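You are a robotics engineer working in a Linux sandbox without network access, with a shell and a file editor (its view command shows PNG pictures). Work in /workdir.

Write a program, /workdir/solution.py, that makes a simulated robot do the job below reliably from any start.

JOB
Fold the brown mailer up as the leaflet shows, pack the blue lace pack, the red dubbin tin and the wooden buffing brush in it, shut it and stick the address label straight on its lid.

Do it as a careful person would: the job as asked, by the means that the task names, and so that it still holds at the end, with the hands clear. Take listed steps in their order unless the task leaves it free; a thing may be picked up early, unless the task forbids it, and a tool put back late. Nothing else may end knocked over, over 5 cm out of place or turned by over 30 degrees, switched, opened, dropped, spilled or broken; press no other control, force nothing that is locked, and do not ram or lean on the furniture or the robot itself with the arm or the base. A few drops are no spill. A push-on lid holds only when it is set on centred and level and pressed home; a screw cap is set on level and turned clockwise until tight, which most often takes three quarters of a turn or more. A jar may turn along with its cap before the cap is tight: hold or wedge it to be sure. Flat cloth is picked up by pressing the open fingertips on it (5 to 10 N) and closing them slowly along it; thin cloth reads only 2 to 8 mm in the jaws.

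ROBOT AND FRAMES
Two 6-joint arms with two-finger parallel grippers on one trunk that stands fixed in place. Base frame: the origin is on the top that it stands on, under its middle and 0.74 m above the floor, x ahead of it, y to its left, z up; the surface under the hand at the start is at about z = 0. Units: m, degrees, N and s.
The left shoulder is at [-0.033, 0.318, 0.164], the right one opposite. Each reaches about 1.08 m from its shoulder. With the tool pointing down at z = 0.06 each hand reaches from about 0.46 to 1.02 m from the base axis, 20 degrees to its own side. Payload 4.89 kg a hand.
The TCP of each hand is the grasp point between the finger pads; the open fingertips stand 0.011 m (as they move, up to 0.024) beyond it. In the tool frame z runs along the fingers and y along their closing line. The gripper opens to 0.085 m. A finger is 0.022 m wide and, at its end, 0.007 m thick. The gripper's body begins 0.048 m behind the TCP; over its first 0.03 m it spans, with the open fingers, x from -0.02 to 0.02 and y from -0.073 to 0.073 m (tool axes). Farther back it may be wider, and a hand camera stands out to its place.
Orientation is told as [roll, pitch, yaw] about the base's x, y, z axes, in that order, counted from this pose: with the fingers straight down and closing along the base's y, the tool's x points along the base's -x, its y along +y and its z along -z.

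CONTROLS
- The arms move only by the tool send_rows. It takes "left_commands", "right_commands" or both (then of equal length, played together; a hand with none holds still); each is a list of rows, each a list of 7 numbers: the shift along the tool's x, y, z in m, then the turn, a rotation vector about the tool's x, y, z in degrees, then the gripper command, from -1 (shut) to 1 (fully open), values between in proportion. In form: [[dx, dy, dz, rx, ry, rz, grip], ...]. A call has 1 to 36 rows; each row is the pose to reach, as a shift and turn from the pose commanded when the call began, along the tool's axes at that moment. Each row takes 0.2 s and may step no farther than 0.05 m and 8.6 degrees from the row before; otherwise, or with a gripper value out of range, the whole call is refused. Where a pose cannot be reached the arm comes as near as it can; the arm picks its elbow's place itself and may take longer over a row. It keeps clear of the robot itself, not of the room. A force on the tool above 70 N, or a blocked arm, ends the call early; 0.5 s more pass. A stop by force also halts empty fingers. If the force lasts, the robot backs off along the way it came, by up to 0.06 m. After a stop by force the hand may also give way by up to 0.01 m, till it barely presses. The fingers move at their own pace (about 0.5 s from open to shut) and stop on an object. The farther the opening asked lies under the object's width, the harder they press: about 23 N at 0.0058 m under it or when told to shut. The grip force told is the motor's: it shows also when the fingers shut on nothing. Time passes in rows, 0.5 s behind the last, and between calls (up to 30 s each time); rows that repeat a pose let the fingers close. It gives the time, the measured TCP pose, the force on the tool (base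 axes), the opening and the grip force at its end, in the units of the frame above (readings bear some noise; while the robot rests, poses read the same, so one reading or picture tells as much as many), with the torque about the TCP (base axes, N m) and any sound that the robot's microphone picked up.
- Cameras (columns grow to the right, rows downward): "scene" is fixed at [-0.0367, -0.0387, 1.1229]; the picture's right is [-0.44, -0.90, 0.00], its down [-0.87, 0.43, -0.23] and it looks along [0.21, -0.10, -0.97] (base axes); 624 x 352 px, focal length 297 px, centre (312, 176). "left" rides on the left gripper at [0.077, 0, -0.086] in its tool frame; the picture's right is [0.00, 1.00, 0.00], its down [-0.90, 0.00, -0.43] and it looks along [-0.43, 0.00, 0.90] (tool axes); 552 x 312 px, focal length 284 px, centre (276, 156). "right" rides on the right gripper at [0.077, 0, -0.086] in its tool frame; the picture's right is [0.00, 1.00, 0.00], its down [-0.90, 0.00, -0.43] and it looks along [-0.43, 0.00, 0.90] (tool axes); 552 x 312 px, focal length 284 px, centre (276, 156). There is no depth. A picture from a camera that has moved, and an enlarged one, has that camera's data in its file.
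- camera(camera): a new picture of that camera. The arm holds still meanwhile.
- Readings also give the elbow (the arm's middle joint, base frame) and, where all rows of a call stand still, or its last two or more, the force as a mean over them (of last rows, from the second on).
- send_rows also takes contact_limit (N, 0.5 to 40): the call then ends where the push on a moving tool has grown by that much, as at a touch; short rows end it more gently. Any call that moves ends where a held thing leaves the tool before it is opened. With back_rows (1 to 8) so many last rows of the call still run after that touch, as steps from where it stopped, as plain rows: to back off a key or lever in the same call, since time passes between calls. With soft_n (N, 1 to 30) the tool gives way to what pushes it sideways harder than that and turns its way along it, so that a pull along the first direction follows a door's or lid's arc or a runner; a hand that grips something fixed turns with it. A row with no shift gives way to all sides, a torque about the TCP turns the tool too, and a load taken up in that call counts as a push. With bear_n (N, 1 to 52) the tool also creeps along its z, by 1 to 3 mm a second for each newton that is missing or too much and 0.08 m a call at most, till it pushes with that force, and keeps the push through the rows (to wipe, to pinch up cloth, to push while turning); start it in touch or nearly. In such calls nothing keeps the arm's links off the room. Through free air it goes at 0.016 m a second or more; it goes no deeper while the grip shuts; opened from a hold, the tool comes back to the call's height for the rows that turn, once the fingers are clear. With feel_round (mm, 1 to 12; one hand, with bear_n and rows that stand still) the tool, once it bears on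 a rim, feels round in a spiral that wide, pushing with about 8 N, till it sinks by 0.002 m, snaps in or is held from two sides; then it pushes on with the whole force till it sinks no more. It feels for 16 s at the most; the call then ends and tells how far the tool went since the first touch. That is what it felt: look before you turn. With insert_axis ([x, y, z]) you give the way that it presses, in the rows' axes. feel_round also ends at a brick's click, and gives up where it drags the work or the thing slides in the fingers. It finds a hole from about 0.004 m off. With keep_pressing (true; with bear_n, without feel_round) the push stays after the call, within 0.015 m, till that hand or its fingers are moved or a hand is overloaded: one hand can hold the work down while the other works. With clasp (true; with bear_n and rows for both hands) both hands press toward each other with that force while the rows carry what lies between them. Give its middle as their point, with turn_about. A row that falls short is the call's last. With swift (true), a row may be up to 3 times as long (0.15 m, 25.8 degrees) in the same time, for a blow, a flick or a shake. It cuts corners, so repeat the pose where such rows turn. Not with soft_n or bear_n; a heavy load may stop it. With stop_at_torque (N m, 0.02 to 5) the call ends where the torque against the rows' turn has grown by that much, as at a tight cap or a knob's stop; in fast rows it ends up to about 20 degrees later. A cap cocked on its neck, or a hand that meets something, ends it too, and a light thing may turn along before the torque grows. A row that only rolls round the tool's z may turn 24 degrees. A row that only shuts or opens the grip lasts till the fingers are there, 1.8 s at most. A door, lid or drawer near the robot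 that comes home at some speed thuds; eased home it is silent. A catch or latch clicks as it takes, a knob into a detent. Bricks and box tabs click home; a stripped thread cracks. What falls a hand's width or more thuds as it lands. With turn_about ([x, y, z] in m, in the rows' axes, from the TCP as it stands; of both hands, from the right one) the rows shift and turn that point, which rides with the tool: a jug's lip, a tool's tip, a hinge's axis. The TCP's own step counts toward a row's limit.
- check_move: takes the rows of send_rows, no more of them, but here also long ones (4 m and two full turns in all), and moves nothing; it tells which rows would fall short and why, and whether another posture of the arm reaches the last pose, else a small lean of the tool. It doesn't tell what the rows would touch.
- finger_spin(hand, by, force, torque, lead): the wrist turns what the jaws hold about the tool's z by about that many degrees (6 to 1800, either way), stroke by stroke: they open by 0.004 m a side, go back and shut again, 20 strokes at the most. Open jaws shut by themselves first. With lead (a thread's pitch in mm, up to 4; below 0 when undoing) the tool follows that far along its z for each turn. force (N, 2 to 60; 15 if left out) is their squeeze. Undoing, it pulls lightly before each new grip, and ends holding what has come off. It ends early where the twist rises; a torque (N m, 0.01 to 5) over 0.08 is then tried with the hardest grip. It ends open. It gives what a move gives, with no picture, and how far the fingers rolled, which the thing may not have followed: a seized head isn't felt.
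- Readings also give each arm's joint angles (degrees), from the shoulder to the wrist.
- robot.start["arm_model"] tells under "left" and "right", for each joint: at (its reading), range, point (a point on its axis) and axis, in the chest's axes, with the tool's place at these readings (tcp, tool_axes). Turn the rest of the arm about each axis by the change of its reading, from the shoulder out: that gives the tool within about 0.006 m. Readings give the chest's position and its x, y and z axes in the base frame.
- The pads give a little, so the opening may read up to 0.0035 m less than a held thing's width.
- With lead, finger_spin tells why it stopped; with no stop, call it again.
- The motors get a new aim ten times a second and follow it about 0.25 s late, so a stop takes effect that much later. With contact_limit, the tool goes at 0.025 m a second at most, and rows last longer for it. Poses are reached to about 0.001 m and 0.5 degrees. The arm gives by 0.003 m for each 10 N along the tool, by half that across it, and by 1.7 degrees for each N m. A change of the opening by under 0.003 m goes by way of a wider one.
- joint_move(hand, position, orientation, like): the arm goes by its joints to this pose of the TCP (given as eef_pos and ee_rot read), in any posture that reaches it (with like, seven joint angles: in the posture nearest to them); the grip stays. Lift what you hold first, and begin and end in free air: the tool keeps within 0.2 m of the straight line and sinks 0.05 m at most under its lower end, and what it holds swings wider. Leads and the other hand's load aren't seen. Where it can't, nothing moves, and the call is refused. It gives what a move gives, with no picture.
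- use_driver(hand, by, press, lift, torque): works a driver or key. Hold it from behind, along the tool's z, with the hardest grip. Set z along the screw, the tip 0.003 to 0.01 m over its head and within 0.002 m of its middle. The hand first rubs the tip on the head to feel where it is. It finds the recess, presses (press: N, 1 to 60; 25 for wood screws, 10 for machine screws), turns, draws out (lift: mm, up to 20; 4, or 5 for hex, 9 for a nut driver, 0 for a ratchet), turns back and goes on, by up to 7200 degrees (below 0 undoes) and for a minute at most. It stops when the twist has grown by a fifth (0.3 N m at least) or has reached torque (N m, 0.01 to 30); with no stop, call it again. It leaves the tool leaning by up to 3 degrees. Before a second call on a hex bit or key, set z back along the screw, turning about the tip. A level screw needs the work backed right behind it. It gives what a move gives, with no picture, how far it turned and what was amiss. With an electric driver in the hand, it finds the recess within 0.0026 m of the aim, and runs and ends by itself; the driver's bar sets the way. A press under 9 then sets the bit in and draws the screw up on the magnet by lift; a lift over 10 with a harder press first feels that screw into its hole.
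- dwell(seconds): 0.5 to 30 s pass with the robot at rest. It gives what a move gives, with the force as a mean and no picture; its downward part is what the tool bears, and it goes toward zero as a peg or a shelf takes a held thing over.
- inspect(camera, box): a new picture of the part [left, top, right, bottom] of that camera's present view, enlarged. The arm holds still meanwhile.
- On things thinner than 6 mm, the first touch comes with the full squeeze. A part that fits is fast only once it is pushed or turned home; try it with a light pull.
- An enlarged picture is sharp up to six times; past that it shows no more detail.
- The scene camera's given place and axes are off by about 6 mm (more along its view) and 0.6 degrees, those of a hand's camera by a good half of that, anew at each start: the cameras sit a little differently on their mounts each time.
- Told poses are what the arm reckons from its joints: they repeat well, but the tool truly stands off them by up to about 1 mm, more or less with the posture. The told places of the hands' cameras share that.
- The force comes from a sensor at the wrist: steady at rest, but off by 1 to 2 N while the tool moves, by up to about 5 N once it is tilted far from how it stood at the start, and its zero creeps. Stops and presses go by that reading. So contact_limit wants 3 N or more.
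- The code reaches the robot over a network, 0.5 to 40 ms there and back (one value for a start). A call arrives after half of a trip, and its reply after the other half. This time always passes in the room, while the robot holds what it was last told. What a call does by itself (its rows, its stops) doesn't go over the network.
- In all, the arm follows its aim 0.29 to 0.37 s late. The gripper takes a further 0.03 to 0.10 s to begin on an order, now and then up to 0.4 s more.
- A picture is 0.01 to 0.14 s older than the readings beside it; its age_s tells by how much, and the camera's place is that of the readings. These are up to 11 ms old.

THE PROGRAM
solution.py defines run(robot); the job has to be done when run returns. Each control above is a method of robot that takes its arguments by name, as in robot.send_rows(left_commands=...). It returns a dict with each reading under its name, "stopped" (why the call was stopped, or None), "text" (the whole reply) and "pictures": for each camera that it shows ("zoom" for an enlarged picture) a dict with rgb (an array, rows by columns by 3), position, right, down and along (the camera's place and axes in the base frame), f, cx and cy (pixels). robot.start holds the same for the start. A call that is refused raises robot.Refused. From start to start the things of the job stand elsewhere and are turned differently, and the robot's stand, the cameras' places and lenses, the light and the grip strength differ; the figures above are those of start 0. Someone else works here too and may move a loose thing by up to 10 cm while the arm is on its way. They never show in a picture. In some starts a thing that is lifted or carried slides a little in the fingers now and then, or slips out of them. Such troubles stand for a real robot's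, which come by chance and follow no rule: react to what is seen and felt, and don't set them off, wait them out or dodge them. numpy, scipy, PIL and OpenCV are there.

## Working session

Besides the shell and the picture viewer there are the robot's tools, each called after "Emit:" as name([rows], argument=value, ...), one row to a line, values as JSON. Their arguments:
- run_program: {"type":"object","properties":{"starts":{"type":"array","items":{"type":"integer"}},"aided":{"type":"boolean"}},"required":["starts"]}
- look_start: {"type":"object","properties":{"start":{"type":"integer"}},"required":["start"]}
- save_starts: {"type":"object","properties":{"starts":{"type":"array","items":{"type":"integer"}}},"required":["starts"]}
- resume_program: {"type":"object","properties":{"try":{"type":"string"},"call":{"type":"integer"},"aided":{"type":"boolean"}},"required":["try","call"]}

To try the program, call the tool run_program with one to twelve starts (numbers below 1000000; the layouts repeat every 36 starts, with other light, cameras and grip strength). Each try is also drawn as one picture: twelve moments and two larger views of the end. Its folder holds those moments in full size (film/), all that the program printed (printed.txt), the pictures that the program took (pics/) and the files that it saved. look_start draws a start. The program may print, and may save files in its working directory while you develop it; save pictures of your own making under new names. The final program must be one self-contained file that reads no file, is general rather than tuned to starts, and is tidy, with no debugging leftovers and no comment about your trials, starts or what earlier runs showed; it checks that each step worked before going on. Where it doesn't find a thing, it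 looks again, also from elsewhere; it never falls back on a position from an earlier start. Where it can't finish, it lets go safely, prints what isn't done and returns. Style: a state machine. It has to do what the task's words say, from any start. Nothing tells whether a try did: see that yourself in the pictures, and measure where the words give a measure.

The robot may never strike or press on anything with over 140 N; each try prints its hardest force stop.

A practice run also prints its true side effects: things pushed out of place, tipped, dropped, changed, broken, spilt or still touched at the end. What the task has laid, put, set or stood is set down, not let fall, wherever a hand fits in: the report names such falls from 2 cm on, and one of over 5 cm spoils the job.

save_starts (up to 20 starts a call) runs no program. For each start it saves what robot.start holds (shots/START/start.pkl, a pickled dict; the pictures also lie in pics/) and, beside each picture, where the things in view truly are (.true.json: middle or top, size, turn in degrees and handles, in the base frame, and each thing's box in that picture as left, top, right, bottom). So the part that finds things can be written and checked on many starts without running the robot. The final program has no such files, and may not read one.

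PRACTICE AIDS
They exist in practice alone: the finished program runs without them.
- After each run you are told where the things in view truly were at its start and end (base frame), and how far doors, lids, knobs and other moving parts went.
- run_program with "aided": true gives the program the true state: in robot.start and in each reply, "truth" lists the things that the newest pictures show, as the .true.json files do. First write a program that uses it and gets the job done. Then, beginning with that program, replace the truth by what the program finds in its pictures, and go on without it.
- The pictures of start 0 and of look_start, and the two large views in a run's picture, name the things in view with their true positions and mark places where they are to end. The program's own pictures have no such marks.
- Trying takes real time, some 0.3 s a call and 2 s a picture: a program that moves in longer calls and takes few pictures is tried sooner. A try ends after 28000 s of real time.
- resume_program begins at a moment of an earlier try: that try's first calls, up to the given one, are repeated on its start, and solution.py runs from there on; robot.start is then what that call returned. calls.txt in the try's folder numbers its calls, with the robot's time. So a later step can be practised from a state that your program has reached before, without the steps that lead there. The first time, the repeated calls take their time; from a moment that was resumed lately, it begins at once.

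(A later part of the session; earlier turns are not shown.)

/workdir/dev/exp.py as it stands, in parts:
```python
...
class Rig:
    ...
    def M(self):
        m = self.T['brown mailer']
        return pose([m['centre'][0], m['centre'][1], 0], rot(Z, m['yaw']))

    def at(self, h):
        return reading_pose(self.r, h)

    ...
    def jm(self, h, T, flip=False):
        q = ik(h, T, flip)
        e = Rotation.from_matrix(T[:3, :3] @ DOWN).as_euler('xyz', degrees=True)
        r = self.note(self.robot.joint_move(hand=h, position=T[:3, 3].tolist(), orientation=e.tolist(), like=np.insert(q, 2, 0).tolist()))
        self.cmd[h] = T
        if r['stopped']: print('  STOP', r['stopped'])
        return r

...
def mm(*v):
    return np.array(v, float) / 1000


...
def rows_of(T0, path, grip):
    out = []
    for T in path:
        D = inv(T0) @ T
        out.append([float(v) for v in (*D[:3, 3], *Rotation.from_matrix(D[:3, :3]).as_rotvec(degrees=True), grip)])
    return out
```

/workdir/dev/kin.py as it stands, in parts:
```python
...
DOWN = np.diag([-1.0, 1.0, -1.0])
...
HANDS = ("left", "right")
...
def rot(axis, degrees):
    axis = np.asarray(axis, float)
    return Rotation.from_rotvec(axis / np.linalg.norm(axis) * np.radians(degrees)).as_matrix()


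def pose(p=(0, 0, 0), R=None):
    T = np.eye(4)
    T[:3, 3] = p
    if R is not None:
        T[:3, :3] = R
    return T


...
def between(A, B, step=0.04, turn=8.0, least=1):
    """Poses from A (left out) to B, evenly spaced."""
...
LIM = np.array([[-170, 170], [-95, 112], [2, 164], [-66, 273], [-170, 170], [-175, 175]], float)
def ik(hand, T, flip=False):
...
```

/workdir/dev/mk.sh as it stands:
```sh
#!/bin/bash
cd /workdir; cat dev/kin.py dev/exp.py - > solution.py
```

Emit:
resume_program(try="015_start28", call=93, aided=true)

```text
start 28: the program ran to its end; ended at 308 s after 16 calls; force stops 0; side effects: kit box back is still touched; kit box right back ear is still touched; picture: runs/016_start28/film.png
truly, at the start (base frame, m): brown mailer middle [0.264, -0.175, 0.002], turned 120.0 degrees; brown mailer inside top [0.261, -0.177, 0.003], turned 120.0 degrees; red dubbin tin middle [0.208, -0.655, 0.018], turned -83.0 degrees; wooden buffing brush middle [0.294, -0.627, 0.019], turned -72.0 degrees; address label middle [0.105, 0.16, 0.075], turned -76.0 degrees; mailer leaflet middle [0.561, -0.169, 0.133], turned -89.0 degrees; goods board middle [0.207, -0.651, 0.005], turned -75.0 degrees; brown mailer front wall middle [0.348, -0.126, 0.002], turned to 0.0 degrees (shut 90.0, open 0.0); brown mailer left front ear middle [0.411, -0.236, 0.002], turned to -0.0 degrees (shut 90.0, open 0.0); brown mailer right front ear middle [0.284, -0.018, 0.002], turned to -0.0 degrees (shut 90.0, open 0.0)
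truly, at the end (base frame, m): brown mailer middle [0.265, -0.175, 0.002], turned 120.0 degrees; brown mailer inside top [0.261, -0.177, 0.003], turned 120.0 degrees; red dubbin tin middle [0.208, -0.655, 0.018], turned -83.0 degrees; wooden buffing brush middle [0.294, -0.627, 0.019], turned -72.0 degrees; address label middle [0.105, 0.16, 0.075], turned -76.0 degrees; brown mailer right back ear middle [0.118, -0.114, 0.002], turned to -0.0 degrees (shut 90.0, open 0.0); brown mailer back wall middle [0.18, -0.224, 0.002], turned to 0.0 degrees (shut 90.0, open 0.0); brown mailer front wall middle [0.315, -0.146, 0.04], turned to 91.2 degrees (shut 90.0, open 0.0); brown mailer right front ear middle [0.267, -0.033, 0.039], turned to -34.1 degrees (shut 90.0, open 0.0); brown mailer right lid wing middle [0.037, -0.167, 0.002], turned to 0.1 degrees (shut 90.0, open 0.0); brown mailer right outer wall middle [0.194, -0.052, 0.002], turned to 0.1 degrees (shut 90.0, open 0.0); brown mailer lid middle [0.097, -0.272, 0.002], turned to 0.0 degrees (shut 90.0, open 0.0); brown mailer right wall top middle [0.173, -0.016, 0.002], turned to 0.0 degrees (shut 90.0, open 0.0); brown mailer right inner wall middle [0.152, 0.02, 0.002], turned to -0.1 degrees (shut 90.0, open 0.0); brown mailer left back ear middle [0.245, -0.333, 0.002], turned to 0.0 degrees (shut 90.0, open 0.0); brown mailer tuck flap middle [0.017, -0.318, 0.002], turned to -0.0 degrees (shut 90.0, open 0.0)
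truly, parts that move: brown mailer front wall turns from 90 (shut) to 0 (open) degrees: 0 at the start, 0 to 159.5 on the way, 91.2 at the end; brown mailer left front ear turns from 90 (shut) to 0 (open) degrees: -0 at the start, -54.5 to -0 on the way, -34.1 at the end; brown mailer right front ear turns from 90 (shut) to 0 (open) degrees: -0 at the start, -54.5 to -0 on the way, -34.1 at the end; brown mailer back wall turns from 90 (shut) to 0 (open) degrees: 0 at the start, 0 to 0.4 on the way, 0 at the end; brown mailer right back ear turns from 90 (shut) to 0 (open) degrees: 0 at the start, 0 to 0 on the way, -0 at the end; brown mailer right outer wall turns from 90 (shut) to 0 (open) degrees: 0.1 at the start, 0 to 0.1 on the way, 0.1 at the end; brown mailer lid turns from 90 (shut) to 0 (open) degrees: 0 at the start, 0 to 0 on the way, 0 at the end; brown mailer right wall top turns from 90 (shut) to 0 (open) degrees: -0 at the start, -0 to -0 on the way, 0 at the end
fold 135 t=221 | l [ 39.8 -34.6  63.8] F[-0.1 -3.8  2.1] g0.0 | M [0.265, -0.175, 0.002] y120 t0 fw=134
back t=225 | l [  39.7 -117.3   65.6] F[-0.5 -0.5  0.3] g0.0 | M [0.265, -0.175, 0.002] y120 t0 fw=73
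fold 145 t=230 | l [ 39.5 -29.3  58.8] F[ 1.9 -7.8  7.4] g0.0 | M [0.265, -0.175, 0.002] y120 t0 fw=141 lfe=-7 rfe=-7
back t=235 | l [  39.9 -117.    65.7] F[-0.2 -0.5  0.9] g0.0 | M [0.265, -0.175, 0.002] y120 t0 fw=78 lfe=-1 rfe=-1
fold 155 t=240 | l [ 39.3 -26.1  54.6] F[  4.5 -12.8  20.4] g0.0 | M [0.265, -0.175, 0.002] y120 t0 fw=145 lfe=-16 rfe=-16
back t=245 | l [  39.8 -117.9   65.5] F[-0.3 -0.4  0.9] g0.0 | M [0.265, -0.175, 0.002] y120 t0 fw=83 lfe=-6 rfe=-6
wait t=266 | M [0.265, -0.175, 0.002] y120 t0 fw=83 lfe=-6 rfe=-6
fold 165 t=271 | l [ 39.3 -23.5  51. ] F[  9.8 -15.8  37.7] g0.0 | M [0.265, -0.175, 0.002] y120 t0 fw=150 lfe=-27 rfe=-27
back t=276 | l [  39.9 -117.9   65.2] F[-0.4 -0.7  0.8] g0.0 | M [0.265, -0.175, 0.002] y120 t0 fw=86 lfe=-13 rfe=-13
fold 175 t=283 | l [ 39.6 -20.   42.8] F[ 13.3 -11.1  44.1] g0.0 | M [0.265, -0.175, 0.002] y120 t0 fw=160 lfe=-54 rfe=-54
back t=288 | l [  40.  -117.4   65.8] F[-0.1 -0.3  0.8] g0.0 | M [0.265, -0.175, 0.002] y120 t0 fw=91 lfe=-34 rfe=-34
wait t=308 | M [0.265, -0.175, 0.002] y120 t0 fw=91 lfe=-34 rfe=-34
```

```bash
cd /workdir
dev/mk.sh <<'E'
import pickle,re
def rnd(rng,lo,hi,tilt):
    a=rng.uniform(0,360)
    return pose(rng.uniform(lo,hi),rot(rot(Z,a)@X,tilt*rng.uniform()**1.3)@rot(Z,rng.uniform(-180,180))@DOWN)
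def ok(h,path):
    q=[ik(h,T) for T in path]
    if any(v is None for v in q): return False
    q=np.array(q)
    return (q>LIM[:,0]+1).all() and (q<LIM[:,1]-1).all() and (len(q)<2 or np.abs(np.diff(q,axis=0)).max()<25)
def view(p,d,yaw,pitch=0):
    R=rot(Z,yaw)@rot(Y,25.5-pitch)@DOWN
    al=R@np.array([-0.43,0,0.9]); return pose(np.array(p)-d*al-R@mm(77,0,-86),R)
def tiles(robot,h,n):
    for i in range(n):
        for j in range(n): robot.inspect(camera=h,box=[552*i//n,312*j//n,552*(i+1)//n,312*(j+1)//n])
def run(robot):
    g=Rig(robot); M=g.M()
    if M[1,3]<-0.5:
        g.jm('right',view([0.15,-0.76,0],0.45,-6)); tiles(robot,'right',3)
        g.jm('right',view([0.26,-0.95,0],0.25,-73)); tiles(robot,'right',1)
        g.jm('left',view([0.14,-0.175,0.075],0.2,-27)); tiles(robot,'left',1)
        g.jm('left',view([0.14,-0.175,0.06],0.2,-117,70)); tiles(robot,'left',1)
        return
    rng=np.random.default_rng(1); out=[]
    home={'left':pose([0.5,0.45,0.35],DOWN),'right':pose([0.5,-0.45,0.35],DOWN)}
    for h in HANDS: g.jm(h,home[h])
    for k in range(16):
        a,b=HANDS[::1 if k<8 else -1]
        if k==8: g.jm(b,home[b])
        while True:
            T=rnd(rng,[0.33,-0.12,0.2],[0.45,0.12,0.25],50)
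            if ok(a,[T]):
                try: g.jm(a,T); break
                except robot.Refused: pass
        for j in range(40):
            while True:
                U=rnd(rng,T[:3,3]-[.13,.13,.1],T[:3,3]+[.13,.13,.1],55)
                p=between(g.cmd[b],U,1,180,120); P=p[5:72:6]+p[73::2]
                if ok(b,P): break
            r=robot.check_move(**{b+'_commands':rows_of(g.cmd[b],P,1)})
            out.append(({a:np.array([g.at(a)]*36),b:np.array(P)},1,r['text']))
    pickle.dump(out,open('probe2.pkl','wb'))
E
```

```text
(no output)
```

Emit:
run_program(starts=[26,8], aided=true)

```text
start 26: the program ran to its end; ended at 8 s after 16 calls; force stops 0; side effects: none; picture: runs/017_start26/film.png
truly, at the start (base frame, m): brown mailer middle [0.053, -0.673, 0.002], turned -96.0 degrees; blue lace pack middle [0.348, -0.928, 0.018], turned 103.0 degrees; brown mailer inside top [0.057, -0.674, 0.003], turned -96.0 degrees; red dubbin tin middle [0.26, -0.949, 0.018], turned 99.0 degrees; wooden buffing brush middle [0.175, -0.979, 0.019], turned 110.0 degrees; address label middle [0.138, -0.174, 0.075], turned -117.0 degrees; goods board middle [0.261, -0.954, 0.005], turned 107.0 degrees; brown mailer right lid wing middle [0.232, -0.815, 0.002], turned to 0.0 degrees (shut 90.0, open 0.0); brown mailer tuck flap middle [0.337, -0.705, 0.002], turned to -0.0 degrees (shut 90.0, open 0.0); brown mailer lid middle [0.246, -0.695, 0.002], turned to -0.0 degrees (shut 90.0, open 0.0); brown mailer right back ear middle [0.135, -0.81, 0.002], turned to 0.0 degrees (shut 90.0, open 0.0); label feeder middle [0.171, -0.191, 0.038], turned -117.0 degrees; brown mailer back wall middle [0.15, -0.684, 0.002], turned to -0.0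 degrees (shut 90.0, open 0.0); mailer leaflet middle [0.567, -0.58, 0.133], turned -98.0 degrees; brown mailer right wall top middle [0.033, -0.856, 0.002], turned to 0.0 degrees (shut 90.0, open 0.0)
truly, at the end (base frame, m): brown mailer middle [0.053, -0.673, 0.002], turned -96.0 degrees; blue lace pack middle [0.348, -0.928, 0.018], turned 103.0 degrees; brown mailer inside top [0.057, -0.674, 0.003], turned -96.0 degrees; red dubbin tin middle [0.26, -0.949, 0.018], turned 99.0 degrees; wooden buffing brush middle [0.175, -0.979, 0.019], turned 110.0 degrees; address label middle [0.138, -0.174, 0.075], turned -117.0 degrees; label feeder middle [0.171, -0.191, 0.038], turned -117.0 degrees; goods board middle [0.261, -0.954, 0.005], turned 107.0 degrees; brown mailer right lid wing middle [0.232, -0.815, 0.002], turned to 0.0 degrees (shut 90.0, open 0.0); brown mailer right back ear middle [0.135, -0.81, 0.002], turned to 0.0 degrees (shut 90.0, open 0.0); brown mailer right inner wall middle [0.028, -0.897, 0.002], turned to 0.0 degrees (shut 90.0, open 0.0); brown mailer right wall top middle [0.033, -0.856, 0.002], turned to 0.0 degrees (shut 90.0, open 0.0); brown mailer tuck flap middle [0.337, -0.705, 0.002], turned to -0.0 degrees (shut 90.0, open 0.0); brown mailer right outer wall middle [0.037, -0.814, 0.002], turned to -0.0 degrees (shut 90.0, open 0.0); brown mailer lid middle [0.246, -0.695, 0.002], turned to -0.0 degrees (shut 90.0, open 0.0); brown mailer back wall middle [0.15, -0.684, 0.002], turned to -0.0 degrees (shut 90.0, open 0.0)
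truly, parts that move: brown mailer right lid wing turns from 90 (shut) to 0 (open) degrees: 0 at the start, 0 to 0 on the way, 0 at the end; brown mailer tuck flap turns from 90 (shut) to 0 (open) degrees: -0 at the start, -0 to -0 on the way, -0 at the end; brown mailer lid turns from 90 (shut) to 0 (open) degrees: -0 at the start, -0 to -0 on the way, -0 at the end; brown mailer right back ear turns from 90 (shut) to 0 (open) degrees: 0 at the start, 0 to 0 on the way, 0 at the end; brown mailer back wall turns from 90 (shut) to 0 (open) degrees: -0 at the start, -0 to -0 on the way, -0 at the end; brown mailer right wall top turns from 90 (shut) to 0 (open) degrees: 0 at the start, 0 to 0 on the way, 0 at the end; brown mailer right outer wall turns from 90 (shut) to 0 (open) degrees: -0 at the start, -0 to -0 on the way, -0 at the end; brown mailer left lid wing turns from 90 (shut) to 0 (open) degrees: 0 at the start, 0 to 0 on the way, 0 at the end

start 8: the program ran to its end; ended at 87 s after 659 calls; force stops 0; side effects: none; picture: runs/017_start8/film.png
truly, at the start (base frame, m): brown mailer middle [0.122, 0.24, 0.002], turned -171.0 degrees; brown mailer inside top [0.122, 0.236, 0.003], turned -171.0 degrees; address label middle [0.123, -0.152, 0.075], turned 88.0 degrees; brown mailer left lid wing middle [0.272, 0.069, 0.002], turned to 0.0 degrees (shut 90.0, open 0.0); brown mailer left back ear middle [0.262, 0.165, 0.002], turned to 0.0 degrees (shut 90.0, open 0.0); goods board middle [0.088, 0.718, 0.005], turned -160.0 degrees; brown mailer left inner wall middle [0.344, 0.276, 0.002], turned to 0.0 degrees (shut 90.0, open 0.0); brown mailer left wall top middle [0.303, 0.269, 0.002], turned to -0.0 degrees (shut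 90.0, open 0.0); brown mailer left outer wall middle [0.262, 0.263, 0.002], turned to -0.0 degrees (shut 90.0, open 0.0); brown mailer tuck flap middle [0.167, -0.042, 0.002], turned to -0.0 degrees (shut 90.0, open 0.0); brown mailer lid middle [0.152, 0.049, 0.002], turned to -0.0 degrees (shut 90.0, open 0.0); brown mailer back wall middle [0.137, 0.144, 0.002], turned to -0.0 degrees (shut 90.0, open 0.0)
truly, at the end (base frame, m): brown mailer middle [0.122, 0.24, 0.002], turned -171.0 degrees; brown mailer inside top [0.122, 0.236, 0.003], turned -171.0 degrees; address label middle [0.123, -0.152, 0.075], turned 88.0 degrees; brown mailer left lid wing middle [0.272, 0.069, 0.002], turned to 0.0 degrees (shut 90.0, open 0.0); brown mailer left back ear middle [0.262, 0.165, 0.002], turned to 0.0 degrees (shut 90.0, open 0.0); brown mailer left inner wall middle [0.344, 0.276, 0.002], turned to 0.0 degrees (shut 90.0, open 0.0); brown mailer left wall top middle [0.303, 0.269, 0.002], turned to -0.0 degrees (shut 90.0, open 0.0); brown mailer left outer wall middle [0.262, 0.263, 0.002], turned to -0.0 degrees (shut 90.0, open 0.0); brown mailer lid middle [0.152, 0.049, 0.002], turned to -0.0 degrees (shut 90.0, open 0.0); brown mailer tuck flap middle [0.167, -0.042, 0.002], turned to -0.0 degrees (shut 90.0, open 0.0); brown mailer back wall middle [0.137, 0.144, 0.002], turned to -0.0 degrees (shut 90.0, open 0.0); brown mailer left front ear middle [0.231, 0.355, 0.002], turned to -0.0 degrees (shut 90.0, open 0.0); brown mailer right lid wing middle [0.033, 0.03, 0.002], turned to 0.0 degrees (shut 90.0, open 0.0); label feeder middle [0.086, -0.151, 0.038], turned 88.0 degrees; brown mailer front wall middle [0.106, 0.336, 0.002], turned to 0.0 degrees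 (shut 90.0, open 0.0)
truly, parts that move: brown mailer left lid wing turns from 90 (shut) to 0 (open) degrees: 0 at the start, 0 to 0 on the way, 0 at the end; brown mailer left back ear turns from 90 (shut) to 0 (open) degrees: 0 at the start, 0 to 0 on the way, 0 at the end; brown mailer left inner wall turns from 90 (shut) to 0 (open) degrees: 0 at the start, 0 to 0 on the way, 0 at the end; brown mailer left wall top turns from 90 (shut) to 0 (open) degrees: -0 at the start, -0 to -0 on the way, -0 at the end; brown mailer left outer wall turns from 90 (shut) to 0 (open) degrees: -0 at the start, -0 to -0 on the way, -0 at the end; brown mailer tuck flap turns from 90 (shut) to 0 (open) degrees: -0 at the start, -0 to -0 on the way, -0 at the end; brown mailer lid turns from 90 (shut) to 0 (open) degrees: -0 at the start, -0 to -0 on the way, -0 at the end; brown mailer back wall turns from 90 (shut) to 0 (open) degrees: -0 at the start, -0 to -0 on the way, -0 at the end
```

```bash
cd /workdir && ls -la . dev runs | head -100
```

```text
.:
total 44
drwxr-xr-x  7 agent agent 4096 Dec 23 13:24 .
drwxr-xr-x 22 root  root  4096 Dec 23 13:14 ..
drwxr-xr-x  2 agent agent 4096 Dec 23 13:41 dev
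drwxr-xr-x  2 agent agent 4096 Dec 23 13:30 pics
drwxr-xr-x 21 agent agent 4096 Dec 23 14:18 runs
drwxr-xr-x 38 agent agent 4096 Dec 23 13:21 shots
-rw-r--r--  1 agent agent 8270 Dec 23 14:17 solution.py
drwxr-xr-x  3 agent agent 4096 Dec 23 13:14 start0

dev:
total 8308
drwxr-xr-x 2 agent agent    4096 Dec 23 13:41 .
drwxr-xr-x 7 agent agent    4096 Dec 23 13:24 ..
-rw-r--r-- 1 agent agent    3524 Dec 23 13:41 col.py
-rw-r--r-- 1 agent agent    3784 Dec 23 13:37 exp.py
-rw-r--r-- 1 agent agent    2543 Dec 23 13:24 kin.py
-rwxr-xr-x 1 agent agent      67 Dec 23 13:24 mk.sh
-rw-r--r-- 1 agent agent 8478663 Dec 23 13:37 probe.pkl
-rw-r--r-- 1 agent agent    1637 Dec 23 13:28 t1.py

runs:
total 84
drwxr-xr-x 21 agent agent 4096 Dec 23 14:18 .
drwxr-xr-x  7 agent agent 4096 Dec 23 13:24 ..
drwxr-xr-x  4 agent agent 4096 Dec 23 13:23 003_start26
drwxr-xr-x  4 agent agent 4096 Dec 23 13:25 004_start3
drwxr-xr-x  4 agent agent 4096 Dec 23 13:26 005_start0
drwxr-xr-x  4 agent agent 4096 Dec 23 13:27 005_start3
drwxr-xr-x  4 agent agent 4096 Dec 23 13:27 006_start28
drwxr-xr-x  4 agent agent 4096 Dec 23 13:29 007_start28
drwxr-xr-x  4 agent agent 4096 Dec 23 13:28 007_start31
drwxr-xr-x  4 agent agent 4096 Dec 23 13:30 008_start31
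drwxr-xr-x  4 agent agent 4096 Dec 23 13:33 009_start28
drwxr-xr-x  4 agent agent 4096 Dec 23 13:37 009_start8
drwxr-xr-x  4 agent agent 4096 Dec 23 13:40 010_start28
drwxr-xr-x  3 agent agent 4096 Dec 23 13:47 011_start28
drwxr-xr-x  3 agent agent 4096 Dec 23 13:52 012_start28
drwxr-xr-x  3 agent agent 4096 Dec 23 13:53 013_start28
drwxr-xr-x  3 agent agent 4096 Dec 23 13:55 014_start28
drwxr-xr-x  3 agent agent 4096 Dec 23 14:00 015_start28
drwxr-xr-x  3 agent agent 4096 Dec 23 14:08 016_start28
drwxr-xr-x  4 agent agent 4096 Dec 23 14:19 017_start26
drwxr-xr-x  4 agent agent 4096 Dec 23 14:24 017_start8
```

```bash
cd /workdir && cat dev/kin.py dev/exp.py dev/mk.sh dev/col.py
```

```text
import numpy as np
from scipy.spatial.transform import Rotation

DOWN = np.diag([-1.0, 1.0, -1.0])
MIRROR = np.diag([1.0, -1.0, 1.0])
HANDS = ("left", "right")
X, Y, Z = np.eye(3)


def rot(axis, degrees):
    axis = np.asarray(axis, float)
    return Rotation.from_rotvec(axis / np.linalg.norm(axis) * np.radians(degrees)).as_matrix()


def pose(p=(0, 0, 0), R=None):
    T = np.eye(4)
    T[:3, 3] = p
    if R is not None:
        T[:3, :3] = R
    return T


def inv(T):
    return pose(-T[:3, :3].T @ T[:3, 3], T[:3, :3].T)


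def apply(T, pts):
    return np.asarray(pts, float) @ T[:3, :3].T + T[:3, 3]


def shifted(T, d):
    return pose(T[:3, 3] + d, T[:3, :3])


def wrap(a):
    return (a + 180.0) % 360.0 - 180.0


def between(A, B, step=0.04, turn=8.0, least=1):
    """Poses from A (left out) to B, evenly spaced."""
    rv = Rotation.from_matrix(A[:3, :3].T @ B[:3, :3]).as_rotvec()
    d = B[:3, 3] - A[:3, 3]
    n = max(least, int(np.ceil(max(np.linalg.norm(d) / step, np.degrees(np.linalg.norm(rv)) / turn) - 1e-6)))
    return [pose(A[:3, 3] + d * k / n, A[:3, :3] @ Rotation.from_rotvec(rv * k / n).as_matrix())
            for k in range(1, n + 1)]


BASE = np.array([0.06, -0.42, 0.164])
L1, L2, OFF, L5, L6 = 0.425, 0.392, 0.134, 0.1, 0.242
LIM = np.array([[-170, 170], [-95, 112], [2, 164], [-66, 273], [-170, 170], [-175, 175]], float)


def ik(hand, T, flip=False):
    p, R = T[:3, 3], T[:3, :3]
    if hand == "left":
        p, R = MIRROR @ p, MIRROR @ R @ MIRROR
    w = p - L6 * R[:, 2] - BASE
    rho = np.hypot(w[0], w[1])
    if rho <= OFF:
        return None
    q1 = np.arctan2(w[1], w[0]) - np.arcsin(OFF / rho)
    Rl = rot(Z, -np.degrees(q1)) @ R
    a = Rl[:, 2]
    s = -1 if flip else 1
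    q5 = s * np.arccos(np.clip(-a[1], -1, 1))
    phi = np.arctan2(-s * a[0], -s * a[2])
    r, h = np.sqrt(rho ** 2 - OFF ** 2) - L5 * np.cos(phi), w[2] + L5 * np.sin(phi)
    c = (r * r + h * h - L1 ** 2 - L2 ** 2) / (2 * L1 * L2)
    if abs(c) >= 1:
        return None
    q3 = np.arccos(c)
    q2 = np.arctan2(r, h) - np.arctan2(L2 * np.sin(q3), L1 + L2 * np.cos(q3))
    q4 = (np.degrees(q2 + q3 - phi) + 76) % 360 - 76
    M = (rot(Y, np.degrees(phi)) @ rot(X, np.degrees(q5) - 90) @ DOWN).T @ Rl
    return np.array([wrap(np.degrees(q1)), np.degrees(q2), np.degrees(q3), q4, np.degrees(q5),
                     np.degrees(np.arctan2(M[1, 0], M[0, 0]))])


def reading_pose(r, hand):
    return pose(r[hand + "_eef_pos"], Rotation.from_euler("xyz", r[hand + "_ee_rot"], degrees=True).as_matrix() @ DOWN)

import time
np.set_printoptions(precision=1, suppress=True, linewidth=200)


class Rig:
    def __init__(self, robot):
        self.robot = robot
        self.r = robot.start
        self.cmd = {h: reading_pose(self.r, h) for h in HANDS}
        self.grip = {h: float(np.clip(self.r[h + "_finger_gap"] / 0.0425 - 1, -1, 1)) for h in HANDS}
        for h in HANDS:
            if self.r[h + "_grip_force"] > 5: self.grip[h] = -1
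        self.T = {}
        self.note(self.r)

    def note(self, r):
        self.r = r
        self.fresh = {t['name'].replace('brown mailer ', ''): t for t in (r.get('truth') or [])}
        self.T.update(self.fresh)
        return r

    def M(self):
        m = self.T['brown mailer']
        return pose([m['centre'][0], m['centre'][1], 0], rot(Z, m['yaw']))

    def at(self, h):
        return reading_pose(self.r, h)

    def play(self, paths, grips=None, **kw):
        n = max(len(p) for p in paths.values())
        if grips: self.grip.update(grips)
        for i in range(0, n, 36):
            args = {}
            last = {}
            for h, p in paths.items():
                p = list(p) + [p[-1]] * (n - len(p))
                rows = []
                for T in p[i:i + 36]:
                    D = inv(self.cmd[h]) @ T
                    rows.append([float(v) for v in (*D[:3, 3], *Rotation.from_matrix(D[:3, :3]).as_rotvec(degrees=True), self.grip[h])])
                    last[h] = T
                args[h + "_commands"] = rows
            r = self.note(self.robot.send_rows(**args, **kw))
            self.cmd.update(last)
            short = [(k, r[k]) for k in r if 'out of reach' in k]
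            if r['stopped'] or short:
                if short or 'as was asked' not in r['stopped']: print('  STOP', r['stopped'], [v for k, v in short])
                for h in paths: self.cmd[h] = self.at(h)
                break
        return r

    def go(self, h, T, grip=None, step=0.04, turn=8, hold=0, **kw):
        return self.play({h: between(self.cmd[h], T, step, turn) + [T] * hold}, None if grip is None else {h: grip}, **kw)

    def jm(self, h, T, flip=False):
        q = ik(h, T, flip)
        e = Rotation.from_matrix(T[:3, :3] @ DOWN).as_euler('xyz', degrees=True)
        r = self.note(self.robot.joint_move(hand=h, position=T[:3, 3].tolist(), orientation=e.tolist(), like=np.insert(q, 2, 0).tolist()))
        self.cmd[h] = T
        if r['stopped']: print('  STOP', r['stopped'])
        return r

    def show(self, tag, hands=HANDS, look=None):
        r = self.r
        if look: self.note(self.robot.camera(camera=look))
        s = '%s t=%.0f' % (tag, r['clock'])
        M = self.M()
        for h in hands:
            s += ' | %s %s F%s g%.1f' % (h[0], (inv(M) @ reading_pose(r, h))[:3, 3] * 1000, np.array(r[h + '_contact_force']) @ M[:3, :3], r[h + '_finger_gap'] * 1000)
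        if 'brown mailer' in self.fresh:
            m = self.fresh['brown mailer']
            s += ' | M %s y%.0f t%.0f' % (m['centre'], m['yaw'], m['tilt'])
        s += ' ' + ' '.join('%s=%.0f' % (''.join(w[0] for w in n.split()), t['now']) for n, t in sorted(self.fresh.items()) if 'now' in t and abs(t['now']) > 0.6)
        for k in r:
            if 'sound' in k or 'hear' in k: s += ' SOUND %s %s' % (k, r[k])
        print(s)
        self.r = r


def mm(*v):
    return np.array(v, float) / 1000


def project(cam, pts):
    d = np.atleast_2d(pts) - cam['position']
    z = d @ cam['along']
    return np.c_[cam['cx'] + cam['f'] * (d @ cam['right']) / z, cam['cy'] + cam['f'] * (d @ cam['down']) / z]


def rows_of(T0, path, grip):
    out = []
    for T in path:
        D = inv(T0) @ T
        out.append([float(v) for v in (*D[:3, 3], *Rotation.from_matrix(D[:3, :3]).as_rotvec(degrees=True), grip)])
    return out

#!/bin/bash
cd /workdir; cat dev/kin.py dev/exp.py - > solution.py
from kin import *
def frames(hand,q):
    """points of the arm"""
    R1=rot(Z,q[0]); y=R1@Y
    u=R1@rot(Y,q[1])@Z; f=R1@rot(Y,q[1]+q[2])@Z; R4=R1@rot(Y,q[1]+q[2]-q[3]); R6=R4@rot(X,q[4]-90)@DOWN@rot(Z,q[5])
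    sh=BASE+0.138*y; el=sh+L1*u-0.131*y; w1=el+L2*f; w2=w1+0.127*y; v=R4@X; w3=w2+0.1*v; a=R6@Z; tcp=w3+L6*a; tx,ty=R6@X,R6@Y
    C={'base':(BASE-0.164*Z,BASE+0.02*Z,0.06),
       'sh':(sh-0.1*y,sh+0.02*y,0.06),'up':(sh,sh+0.4*u,0.05),'el':(el+0.02*y,el+0.14*y,0.055),'fore':(el+0.01*f,el+0.39*f,0.038),
       'w1':(w1-0.02*y,w1+0.12*y,0.04),'w2':(w2-0.01*v,w2+0.11*v,0.04),'w3':(w3-0.02*a,w3+0.06*a,0.04),
       'body':(w3+0.06*a,tcp-0.09*a,0.038),'cam':(tcp+0.081*tx-0.094*a,tcp+0.081*tx-0.0941*a,0.016),'box':(tcp-0.042*tx-0.085*a,tcp-0.042*tx-0.1*a,0.018),
       }
    return C,tcp,R6
def caps(hand,q,grip):
    C,tcp,R=frames(hand,q); a,ty=R@Z,R@Y
    for s in (1,-1):
        if grip>0: C['kn%d'%s]=(tcp+s*0.058*ty-0.078*a,tcp+s*0.055*ty-0.03*a,0.019); C['fi%d'%s]=(tcp+s*0.049*ty-0.03*a,tcp+s*0.047*ty+0.002*a,0.011)
        else: C['kn%d'%s]=(tcp+s*0.045*ty-0.058*a,tcp+s*0.012*ty-0.018*a,0.019); C['fi%d'%s]=(tcp+s*0.004*ty-0.02*a,tcp+s*0.002*ty+0.015*a,0.011)
    A=np.array([c[0] for c in C.values()]);B=np.array([c[1] for c in C.values()]);r=np.array([c[2] for c in C.values()])
    if hand=='left': A=A@MIRROR;B=B@MIRROR
    return list(C),A,B,r
def segd(A,B,C,D):
    u=(B-A)[:,None];v=(D-C)[None];w=A[:,None]-C[None]
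    a=(u*u).sum(-1);b=(u*v).sum(-1);c=(v*v).sum(-1);d=(u*w).sum(-1);e=(v*w).sum(-1)
    s=np.clip((b*e-c*d)/np.maximum(a*c-b*b,1e-14),0,1);t=np.clip((b*s+e)/c,0,1);s=np.clip((b*t-d)/a,0,1)
    return np.linalg.norm(w+s[...,None]*u-t[...,None]*v,axis=-1)
if __name__=='__main__':
    import pickle,re,collections
    D=pickle.load(open('probe.pkl','rb'))
    hit=collections.defaultdict(list);free=collections.defaultdict(lambda:1e9)
    for P,g,t in D:
        m=re.findall(r'(left|right) hand would fall short: [^(]*\(row (\d+): ([^;]*); short by ([\d.]+)',t)
        k=min([int(x[1]) for x in m])-1 if m else 36
        def dist(i):
            c={h:caps(h,ik(h,P[h][i]),g) for h in HANDS}; N=c['left'][0]; out={}
            d=segd(*c['left'][1:3],*c['right'][1:3])-c['left'][3][:,None]-c['right'][3][None]
            for a in range(len(N)):
                for b in range(len(N)):
                    key=('other',)+tuple(sorted((N[a][:4].rstrip('-1') if N[a][0]!='w' else N[a],N[b][:4].rstrip('-1') if N[b][0]!='w' else N[b]))); out[key]=min(out.get(key,9),d[a,b])
            for h in HANDS:
                _,A,B,r=c[h]; d=segd(A,B,A,B)-r[:,None]-r[None]
                dp=segd(A,B,np.zeros((1,3)),np.array([[0,0,1.]]))[:,0]-r
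                for b in range(len(N)):
                    nb=N[b] if N[b][0]=='w' else N[b].rstrip('-1')
                    for a in range(5):
                        if b>=5 and (a<4 or b>=7): key=('body',N[a],nb); out[key]=min(out.get(key,9),d[a,b])
                    key=('body','pole',nb); out[key]=min(out.get(key,9),dp[b]-0.02)
            return out
        for i in range(max(0,k-6),k,1):
            for key,v in dist(i).items(): free[key]=min(free[key],v)
        if m:
            kind='other' if 'other' in [x for x in m if int(x[1])==k+1][0][2] else 'body'
            o=dist(k); key=min((x for x in o if x[0]==kind),key=o.get); hit[key].append(round(o[key]*1000))
    for key in sorted(free):
        if key in hit or free[key]<0.012: print(*key,'free',round(free[key]*1000),'hit n',len(hit[key]),sorted(hit[key])[::-1][:7])
```

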